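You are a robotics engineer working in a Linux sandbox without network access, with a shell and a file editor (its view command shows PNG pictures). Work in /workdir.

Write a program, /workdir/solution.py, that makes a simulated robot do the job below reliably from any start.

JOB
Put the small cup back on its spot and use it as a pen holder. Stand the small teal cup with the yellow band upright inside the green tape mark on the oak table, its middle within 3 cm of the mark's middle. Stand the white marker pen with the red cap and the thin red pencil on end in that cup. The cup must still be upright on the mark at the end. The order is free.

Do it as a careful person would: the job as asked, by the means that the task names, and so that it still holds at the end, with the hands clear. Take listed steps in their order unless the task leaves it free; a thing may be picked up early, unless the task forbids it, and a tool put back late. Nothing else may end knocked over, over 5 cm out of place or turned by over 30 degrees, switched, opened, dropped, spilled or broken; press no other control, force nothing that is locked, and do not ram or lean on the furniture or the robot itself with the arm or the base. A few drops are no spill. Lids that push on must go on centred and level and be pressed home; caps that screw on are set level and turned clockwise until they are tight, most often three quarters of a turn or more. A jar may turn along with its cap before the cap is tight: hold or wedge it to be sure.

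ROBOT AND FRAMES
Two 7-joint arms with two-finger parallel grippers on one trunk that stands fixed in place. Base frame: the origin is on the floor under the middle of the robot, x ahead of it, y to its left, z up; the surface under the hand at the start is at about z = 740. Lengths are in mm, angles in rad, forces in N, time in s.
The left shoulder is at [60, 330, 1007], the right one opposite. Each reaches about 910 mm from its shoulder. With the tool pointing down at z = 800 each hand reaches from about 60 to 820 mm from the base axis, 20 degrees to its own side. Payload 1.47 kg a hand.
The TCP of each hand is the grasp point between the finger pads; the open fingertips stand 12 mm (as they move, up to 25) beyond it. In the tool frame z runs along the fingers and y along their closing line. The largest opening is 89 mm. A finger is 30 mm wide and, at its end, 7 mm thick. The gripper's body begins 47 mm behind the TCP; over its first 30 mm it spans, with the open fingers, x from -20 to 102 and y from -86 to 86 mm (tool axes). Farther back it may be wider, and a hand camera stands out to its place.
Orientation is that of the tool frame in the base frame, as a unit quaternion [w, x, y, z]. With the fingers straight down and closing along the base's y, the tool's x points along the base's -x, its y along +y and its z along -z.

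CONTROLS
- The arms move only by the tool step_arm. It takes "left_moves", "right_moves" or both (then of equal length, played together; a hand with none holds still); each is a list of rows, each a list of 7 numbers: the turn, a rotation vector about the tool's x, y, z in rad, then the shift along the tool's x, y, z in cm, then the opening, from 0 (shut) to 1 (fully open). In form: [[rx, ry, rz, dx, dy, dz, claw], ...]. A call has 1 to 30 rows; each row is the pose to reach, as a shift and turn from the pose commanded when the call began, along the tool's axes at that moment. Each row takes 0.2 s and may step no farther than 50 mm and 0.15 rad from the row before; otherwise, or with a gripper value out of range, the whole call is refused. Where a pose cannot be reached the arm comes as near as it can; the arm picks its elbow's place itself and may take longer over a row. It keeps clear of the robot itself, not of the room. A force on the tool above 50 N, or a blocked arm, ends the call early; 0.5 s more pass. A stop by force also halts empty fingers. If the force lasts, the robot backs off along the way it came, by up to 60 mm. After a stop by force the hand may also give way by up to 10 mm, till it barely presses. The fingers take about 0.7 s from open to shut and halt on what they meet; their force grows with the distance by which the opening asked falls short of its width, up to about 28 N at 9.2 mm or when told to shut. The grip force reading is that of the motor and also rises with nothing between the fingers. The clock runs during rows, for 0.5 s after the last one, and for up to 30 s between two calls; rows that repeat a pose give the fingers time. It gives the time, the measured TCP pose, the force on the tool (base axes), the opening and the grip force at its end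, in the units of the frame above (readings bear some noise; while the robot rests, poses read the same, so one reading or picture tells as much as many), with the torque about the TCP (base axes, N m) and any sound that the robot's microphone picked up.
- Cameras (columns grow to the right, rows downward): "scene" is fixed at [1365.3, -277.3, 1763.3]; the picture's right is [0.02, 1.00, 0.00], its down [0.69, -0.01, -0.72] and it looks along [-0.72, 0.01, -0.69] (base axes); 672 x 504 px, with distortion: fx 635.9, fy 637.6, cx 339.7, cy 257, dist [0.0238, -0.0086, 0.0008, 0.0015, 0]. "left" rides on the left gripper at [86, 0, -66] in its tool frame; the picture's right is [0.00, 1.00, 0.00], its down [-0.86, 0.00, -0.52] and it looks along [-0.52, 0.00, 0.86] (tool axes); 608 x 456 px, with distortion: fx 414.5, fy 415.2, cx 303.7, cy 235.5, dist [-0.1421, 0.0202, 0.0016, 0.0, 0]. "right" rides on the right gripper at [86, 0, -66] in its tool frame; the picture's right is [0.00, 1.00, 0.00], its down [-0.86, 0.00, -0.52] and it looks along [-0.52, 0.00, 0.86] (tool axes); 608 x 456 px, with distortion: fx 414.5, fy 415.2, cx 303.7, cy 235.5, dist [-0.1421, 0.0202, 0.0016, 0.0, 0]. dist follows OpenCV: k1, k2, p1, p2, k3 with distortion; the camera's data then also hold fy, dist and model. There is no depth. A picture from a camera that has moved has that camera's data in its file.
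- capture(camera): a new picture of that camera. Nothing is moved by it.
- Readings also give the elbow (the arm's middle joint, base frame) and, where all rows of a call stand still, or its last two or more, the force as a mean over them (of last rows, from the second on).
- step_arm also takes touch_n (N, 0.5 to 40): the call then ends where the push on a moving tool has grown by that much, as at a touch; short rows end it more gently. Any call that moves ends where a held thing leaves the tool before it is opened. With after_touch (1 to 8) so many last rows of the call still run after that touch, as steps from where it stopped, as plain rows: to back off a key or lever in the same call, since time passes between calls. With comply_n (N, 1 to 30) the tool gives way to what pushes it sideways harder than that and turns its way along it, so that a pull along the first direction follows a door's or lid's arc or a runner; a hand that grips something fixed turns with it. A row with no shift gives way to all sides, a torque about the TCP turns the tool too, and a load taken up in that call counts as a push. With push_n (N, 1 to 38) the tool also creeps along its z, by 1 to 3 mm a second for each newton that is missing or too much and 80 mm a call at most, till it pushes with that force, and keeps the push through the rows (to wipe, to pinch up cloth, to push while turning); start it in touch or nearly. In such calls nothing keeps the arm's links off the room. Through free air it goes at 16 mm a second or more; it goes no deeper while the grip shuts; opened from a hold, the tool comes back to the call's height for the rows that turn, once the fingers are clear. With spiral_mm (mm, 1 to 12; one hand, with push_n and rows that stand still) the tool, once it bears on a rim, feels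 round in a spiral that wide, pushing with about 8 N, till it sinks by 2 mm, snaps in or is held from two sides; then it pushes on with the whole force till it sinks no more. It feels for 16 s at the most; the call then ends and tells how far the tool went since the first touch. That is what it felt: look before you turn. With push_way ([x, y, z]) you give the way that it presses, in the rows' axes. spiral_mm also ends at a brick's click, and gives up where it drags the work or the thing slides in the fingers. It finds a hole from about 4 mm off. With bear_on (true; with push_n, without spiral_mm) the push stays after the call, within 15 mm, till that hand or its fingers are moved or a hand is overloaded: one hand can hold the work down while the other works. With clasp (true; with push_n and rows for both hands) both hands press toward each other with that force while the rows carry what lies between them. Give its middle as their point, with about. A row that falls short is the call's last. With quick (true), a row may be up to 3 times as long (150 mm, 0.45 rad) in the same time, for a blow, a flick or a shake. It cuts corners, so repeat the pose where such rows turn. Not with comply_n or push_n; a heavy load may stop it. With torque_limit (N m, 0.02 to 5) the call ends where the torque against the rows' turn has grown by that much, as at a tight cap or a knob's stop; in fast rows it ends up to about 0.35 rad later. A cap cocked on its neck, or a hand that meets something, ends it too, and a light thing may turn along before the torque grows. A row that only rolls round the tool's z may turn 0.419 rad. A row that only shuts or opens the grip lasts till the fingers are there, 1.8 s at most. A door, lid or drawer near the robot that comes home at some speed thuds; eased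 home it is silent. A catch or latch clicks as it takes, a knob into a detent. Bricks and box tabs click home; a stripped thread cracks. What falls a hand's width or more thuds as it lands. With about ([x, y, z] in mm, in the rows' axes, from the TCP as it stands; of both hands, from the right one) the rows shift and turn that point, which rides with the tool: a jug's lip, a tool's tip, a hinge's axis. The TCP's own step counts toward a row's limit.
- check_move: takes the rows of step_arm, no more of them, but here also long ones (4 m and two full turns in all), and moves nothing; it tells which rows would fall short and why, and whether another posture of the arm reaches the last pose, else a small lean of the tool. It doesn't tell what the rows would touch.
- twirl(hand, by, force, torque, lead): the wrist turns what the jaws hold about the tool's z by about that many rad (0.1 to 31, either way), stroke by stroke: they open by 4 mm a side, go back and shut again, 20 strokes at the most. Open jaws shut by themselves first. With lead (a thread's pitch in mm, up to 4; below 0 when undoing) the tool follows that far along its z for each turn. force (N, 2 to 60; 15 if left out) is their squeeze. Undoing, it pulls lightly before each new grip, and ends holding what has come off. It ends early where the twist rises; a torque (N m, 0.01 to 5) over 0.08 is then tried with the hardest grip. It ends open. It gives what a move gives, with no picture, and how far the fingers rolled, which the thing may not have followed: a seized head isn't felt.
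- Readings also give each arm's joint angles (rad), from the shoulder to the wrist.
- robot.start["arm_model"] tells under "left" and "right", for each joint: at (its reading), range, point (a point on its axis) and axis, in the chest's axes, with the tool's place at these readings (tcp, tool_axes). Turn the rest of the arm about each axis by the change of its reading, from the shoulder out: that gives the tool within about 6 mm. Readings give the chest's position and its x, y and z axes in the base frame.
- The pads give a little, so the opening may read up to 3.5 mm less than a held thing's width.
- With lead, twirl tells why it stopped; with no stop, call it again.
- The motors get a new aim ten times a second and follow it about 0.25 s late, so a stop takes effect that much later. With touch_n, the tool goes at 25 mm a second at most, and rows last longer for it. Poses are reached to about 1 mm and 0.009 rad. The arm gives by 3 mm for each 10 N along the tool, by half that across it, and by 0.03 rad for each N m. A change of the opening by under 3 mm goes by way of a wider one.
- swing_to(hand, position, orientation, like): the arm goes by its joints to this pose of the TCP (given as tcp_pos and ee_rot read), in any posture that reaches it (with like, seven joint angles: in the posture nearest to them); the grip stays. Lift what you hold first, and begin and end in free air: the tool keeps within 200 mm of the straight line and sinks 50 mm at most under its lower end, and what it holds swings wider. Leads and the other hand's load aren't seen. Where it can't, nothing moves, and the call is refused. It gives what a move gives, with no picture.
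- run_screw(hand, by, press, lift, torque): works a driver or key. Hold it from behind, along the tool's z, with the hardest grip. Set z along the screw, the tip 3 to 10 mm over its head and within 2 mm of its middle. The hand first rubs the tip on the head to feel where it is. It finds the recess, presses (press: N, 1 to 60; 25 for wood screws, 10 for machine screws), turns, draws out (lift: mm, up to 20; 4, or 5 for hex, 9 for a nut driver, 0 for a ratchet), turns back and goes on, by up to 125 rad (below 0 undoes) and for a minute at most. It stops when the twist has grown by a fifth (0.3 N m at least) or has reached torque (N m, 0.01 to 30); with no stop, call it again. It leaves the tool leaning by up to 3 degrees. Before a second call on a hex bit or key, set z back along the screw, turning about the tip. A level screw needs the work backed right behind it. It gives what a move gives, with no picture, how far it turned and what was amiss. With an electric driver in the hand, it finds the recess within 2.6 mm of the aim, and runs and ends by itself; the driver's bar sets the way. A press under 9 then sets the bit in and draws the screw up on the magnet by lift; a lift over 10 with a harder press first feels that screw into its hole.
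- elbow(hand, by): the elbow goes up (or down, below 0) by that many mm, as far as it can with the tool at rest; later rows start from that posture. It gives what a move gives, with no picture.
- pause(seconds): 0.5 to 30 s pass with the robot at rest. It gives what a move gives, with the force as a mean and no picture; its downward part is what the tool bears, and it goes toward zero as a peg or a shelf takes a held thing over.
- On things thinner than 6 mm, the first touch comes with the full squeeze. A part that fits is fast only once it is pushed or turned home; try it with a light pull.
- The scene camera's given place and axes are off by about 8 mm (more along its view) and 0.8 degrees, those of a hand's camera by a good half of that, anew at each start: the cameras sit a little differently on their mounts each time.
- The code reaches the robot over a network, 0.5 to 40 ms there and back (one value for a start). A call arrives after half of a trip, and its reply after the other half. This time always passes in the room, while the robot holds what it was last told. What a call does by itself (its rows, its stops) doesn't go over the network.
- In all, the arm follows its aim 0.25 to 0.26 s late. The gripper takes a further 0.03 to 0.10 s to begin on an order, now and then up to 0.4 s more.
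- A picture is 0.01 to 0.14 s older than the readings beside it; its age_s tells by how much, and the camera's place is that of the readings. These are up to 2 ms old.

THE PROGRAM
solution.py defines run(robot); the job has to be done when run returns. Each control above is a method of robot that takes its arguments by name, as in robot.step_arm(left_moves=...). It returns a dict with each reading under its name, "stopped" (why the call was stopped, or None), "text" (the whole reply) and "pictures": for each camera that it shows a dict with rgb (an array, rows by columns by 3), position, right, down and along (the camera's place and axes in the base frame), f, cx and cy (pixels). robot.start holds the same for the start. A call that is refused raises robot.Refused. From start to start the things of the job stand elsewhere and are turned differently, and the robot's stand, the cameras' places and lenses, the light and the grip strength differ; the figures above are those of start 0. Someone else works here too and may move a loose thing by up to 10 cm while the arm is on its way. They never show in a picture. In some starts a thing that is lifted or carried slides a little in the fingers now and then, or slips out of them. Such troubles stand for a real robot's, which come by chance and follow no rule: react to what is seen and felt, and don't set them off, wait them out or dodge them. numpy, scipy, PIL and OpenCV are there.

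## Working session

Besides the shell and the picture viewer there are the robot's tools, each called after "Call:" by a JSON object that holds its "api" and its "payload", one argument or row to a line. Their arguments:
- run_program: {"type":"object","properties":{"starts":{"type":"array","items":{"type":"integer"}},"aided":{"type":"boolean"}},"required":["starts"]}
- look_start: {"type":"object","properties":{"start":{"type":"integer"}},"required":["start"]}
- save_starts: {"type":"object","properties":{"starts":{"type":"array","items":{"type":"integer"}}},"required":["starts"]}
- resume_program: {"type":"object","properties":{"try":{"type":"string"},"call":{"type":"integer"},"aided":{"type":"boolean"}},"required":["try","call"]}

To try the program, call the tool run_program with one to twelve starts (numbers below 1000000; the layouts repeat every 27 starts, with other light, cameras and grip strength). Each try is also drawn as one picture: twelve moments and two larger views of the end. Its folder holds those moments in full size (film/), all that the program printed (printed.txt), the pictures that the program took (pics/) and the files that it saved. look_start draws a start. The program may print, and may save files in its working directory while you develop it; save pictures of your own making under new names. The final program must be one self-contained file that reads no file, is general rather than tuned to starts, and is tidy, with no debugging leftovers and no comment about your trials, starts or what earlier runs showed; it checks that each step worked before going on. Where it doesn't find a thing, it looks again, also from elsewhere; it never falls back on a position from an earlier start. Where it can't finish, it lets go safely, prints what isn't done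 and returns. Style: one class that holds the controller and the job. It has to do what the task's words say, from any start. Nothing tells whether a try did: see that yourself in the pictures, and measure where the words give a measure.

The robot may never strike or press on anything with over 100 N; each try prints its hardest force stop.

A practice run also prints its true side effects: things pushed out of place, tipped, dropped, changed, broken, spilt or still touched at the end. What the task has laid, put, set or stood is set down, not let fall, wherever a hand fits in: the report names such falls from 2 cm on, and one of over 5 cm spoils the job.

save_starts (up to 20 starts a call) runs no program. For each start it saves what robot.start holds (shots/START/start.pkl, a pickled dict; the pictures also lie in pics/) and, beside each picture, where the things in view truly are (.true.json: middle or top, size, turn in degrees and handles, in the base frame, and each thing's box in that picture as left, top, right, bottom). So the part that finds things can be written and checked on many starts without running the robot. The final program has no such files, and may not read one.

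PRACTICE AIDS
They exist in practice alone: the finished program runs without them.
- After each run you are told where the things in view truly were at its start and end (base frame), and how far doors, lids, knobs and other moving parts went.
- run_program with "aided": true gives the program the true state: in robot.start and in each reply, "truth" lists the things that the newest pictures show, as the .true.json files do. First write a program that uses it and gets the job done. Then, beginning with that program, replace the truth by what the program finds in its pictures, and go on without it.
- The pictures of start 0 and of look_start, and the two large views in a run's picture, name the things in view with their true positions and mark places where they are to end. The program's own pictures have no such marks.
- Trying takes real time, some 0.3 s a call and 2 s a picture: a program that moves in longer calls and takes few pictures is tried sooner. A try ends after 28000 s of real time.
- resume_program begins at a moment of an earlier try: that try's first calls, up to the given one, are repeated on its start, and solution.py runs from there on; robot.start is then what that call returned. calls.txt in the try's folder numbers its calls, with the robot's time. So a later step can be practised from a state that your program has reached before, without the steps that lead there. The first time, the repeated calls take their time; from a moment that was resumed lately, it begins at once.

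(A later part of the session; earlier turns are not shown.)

View /workdir/v/ends.png

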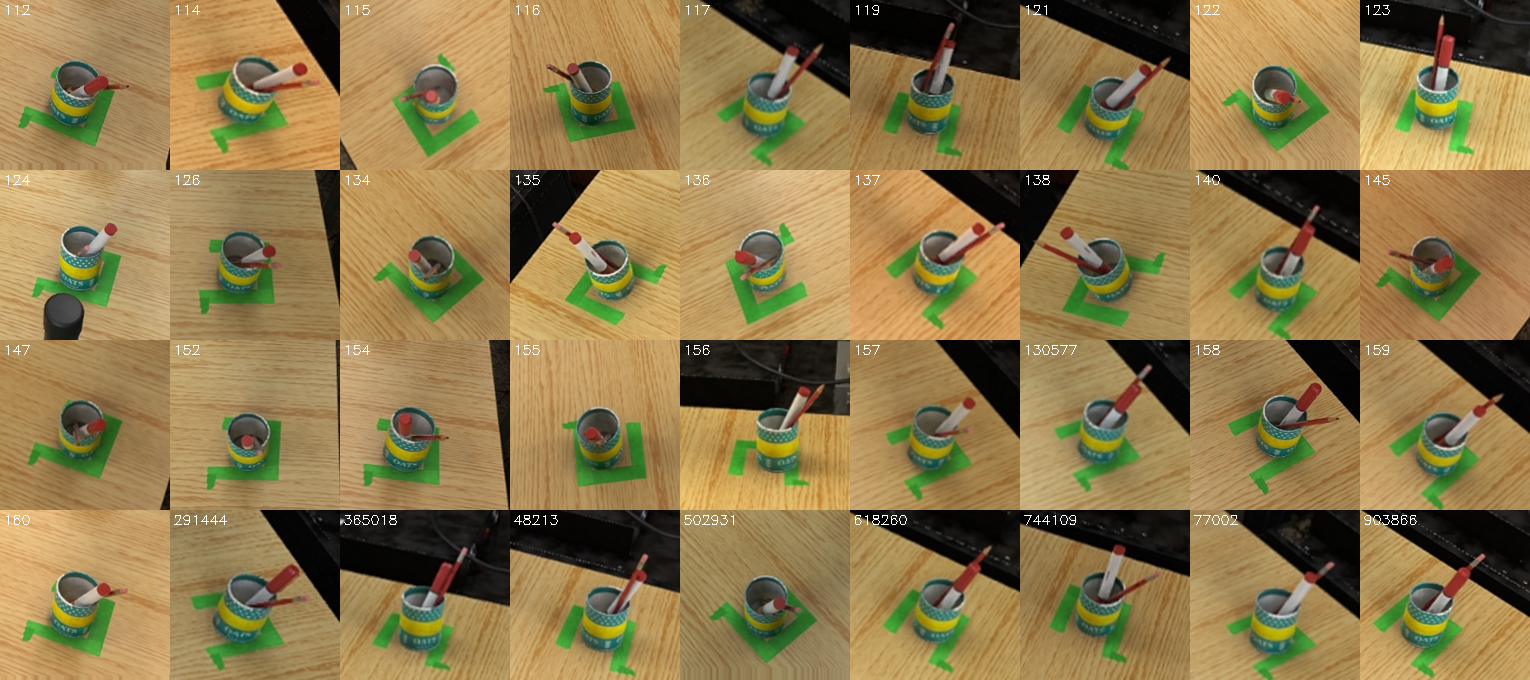

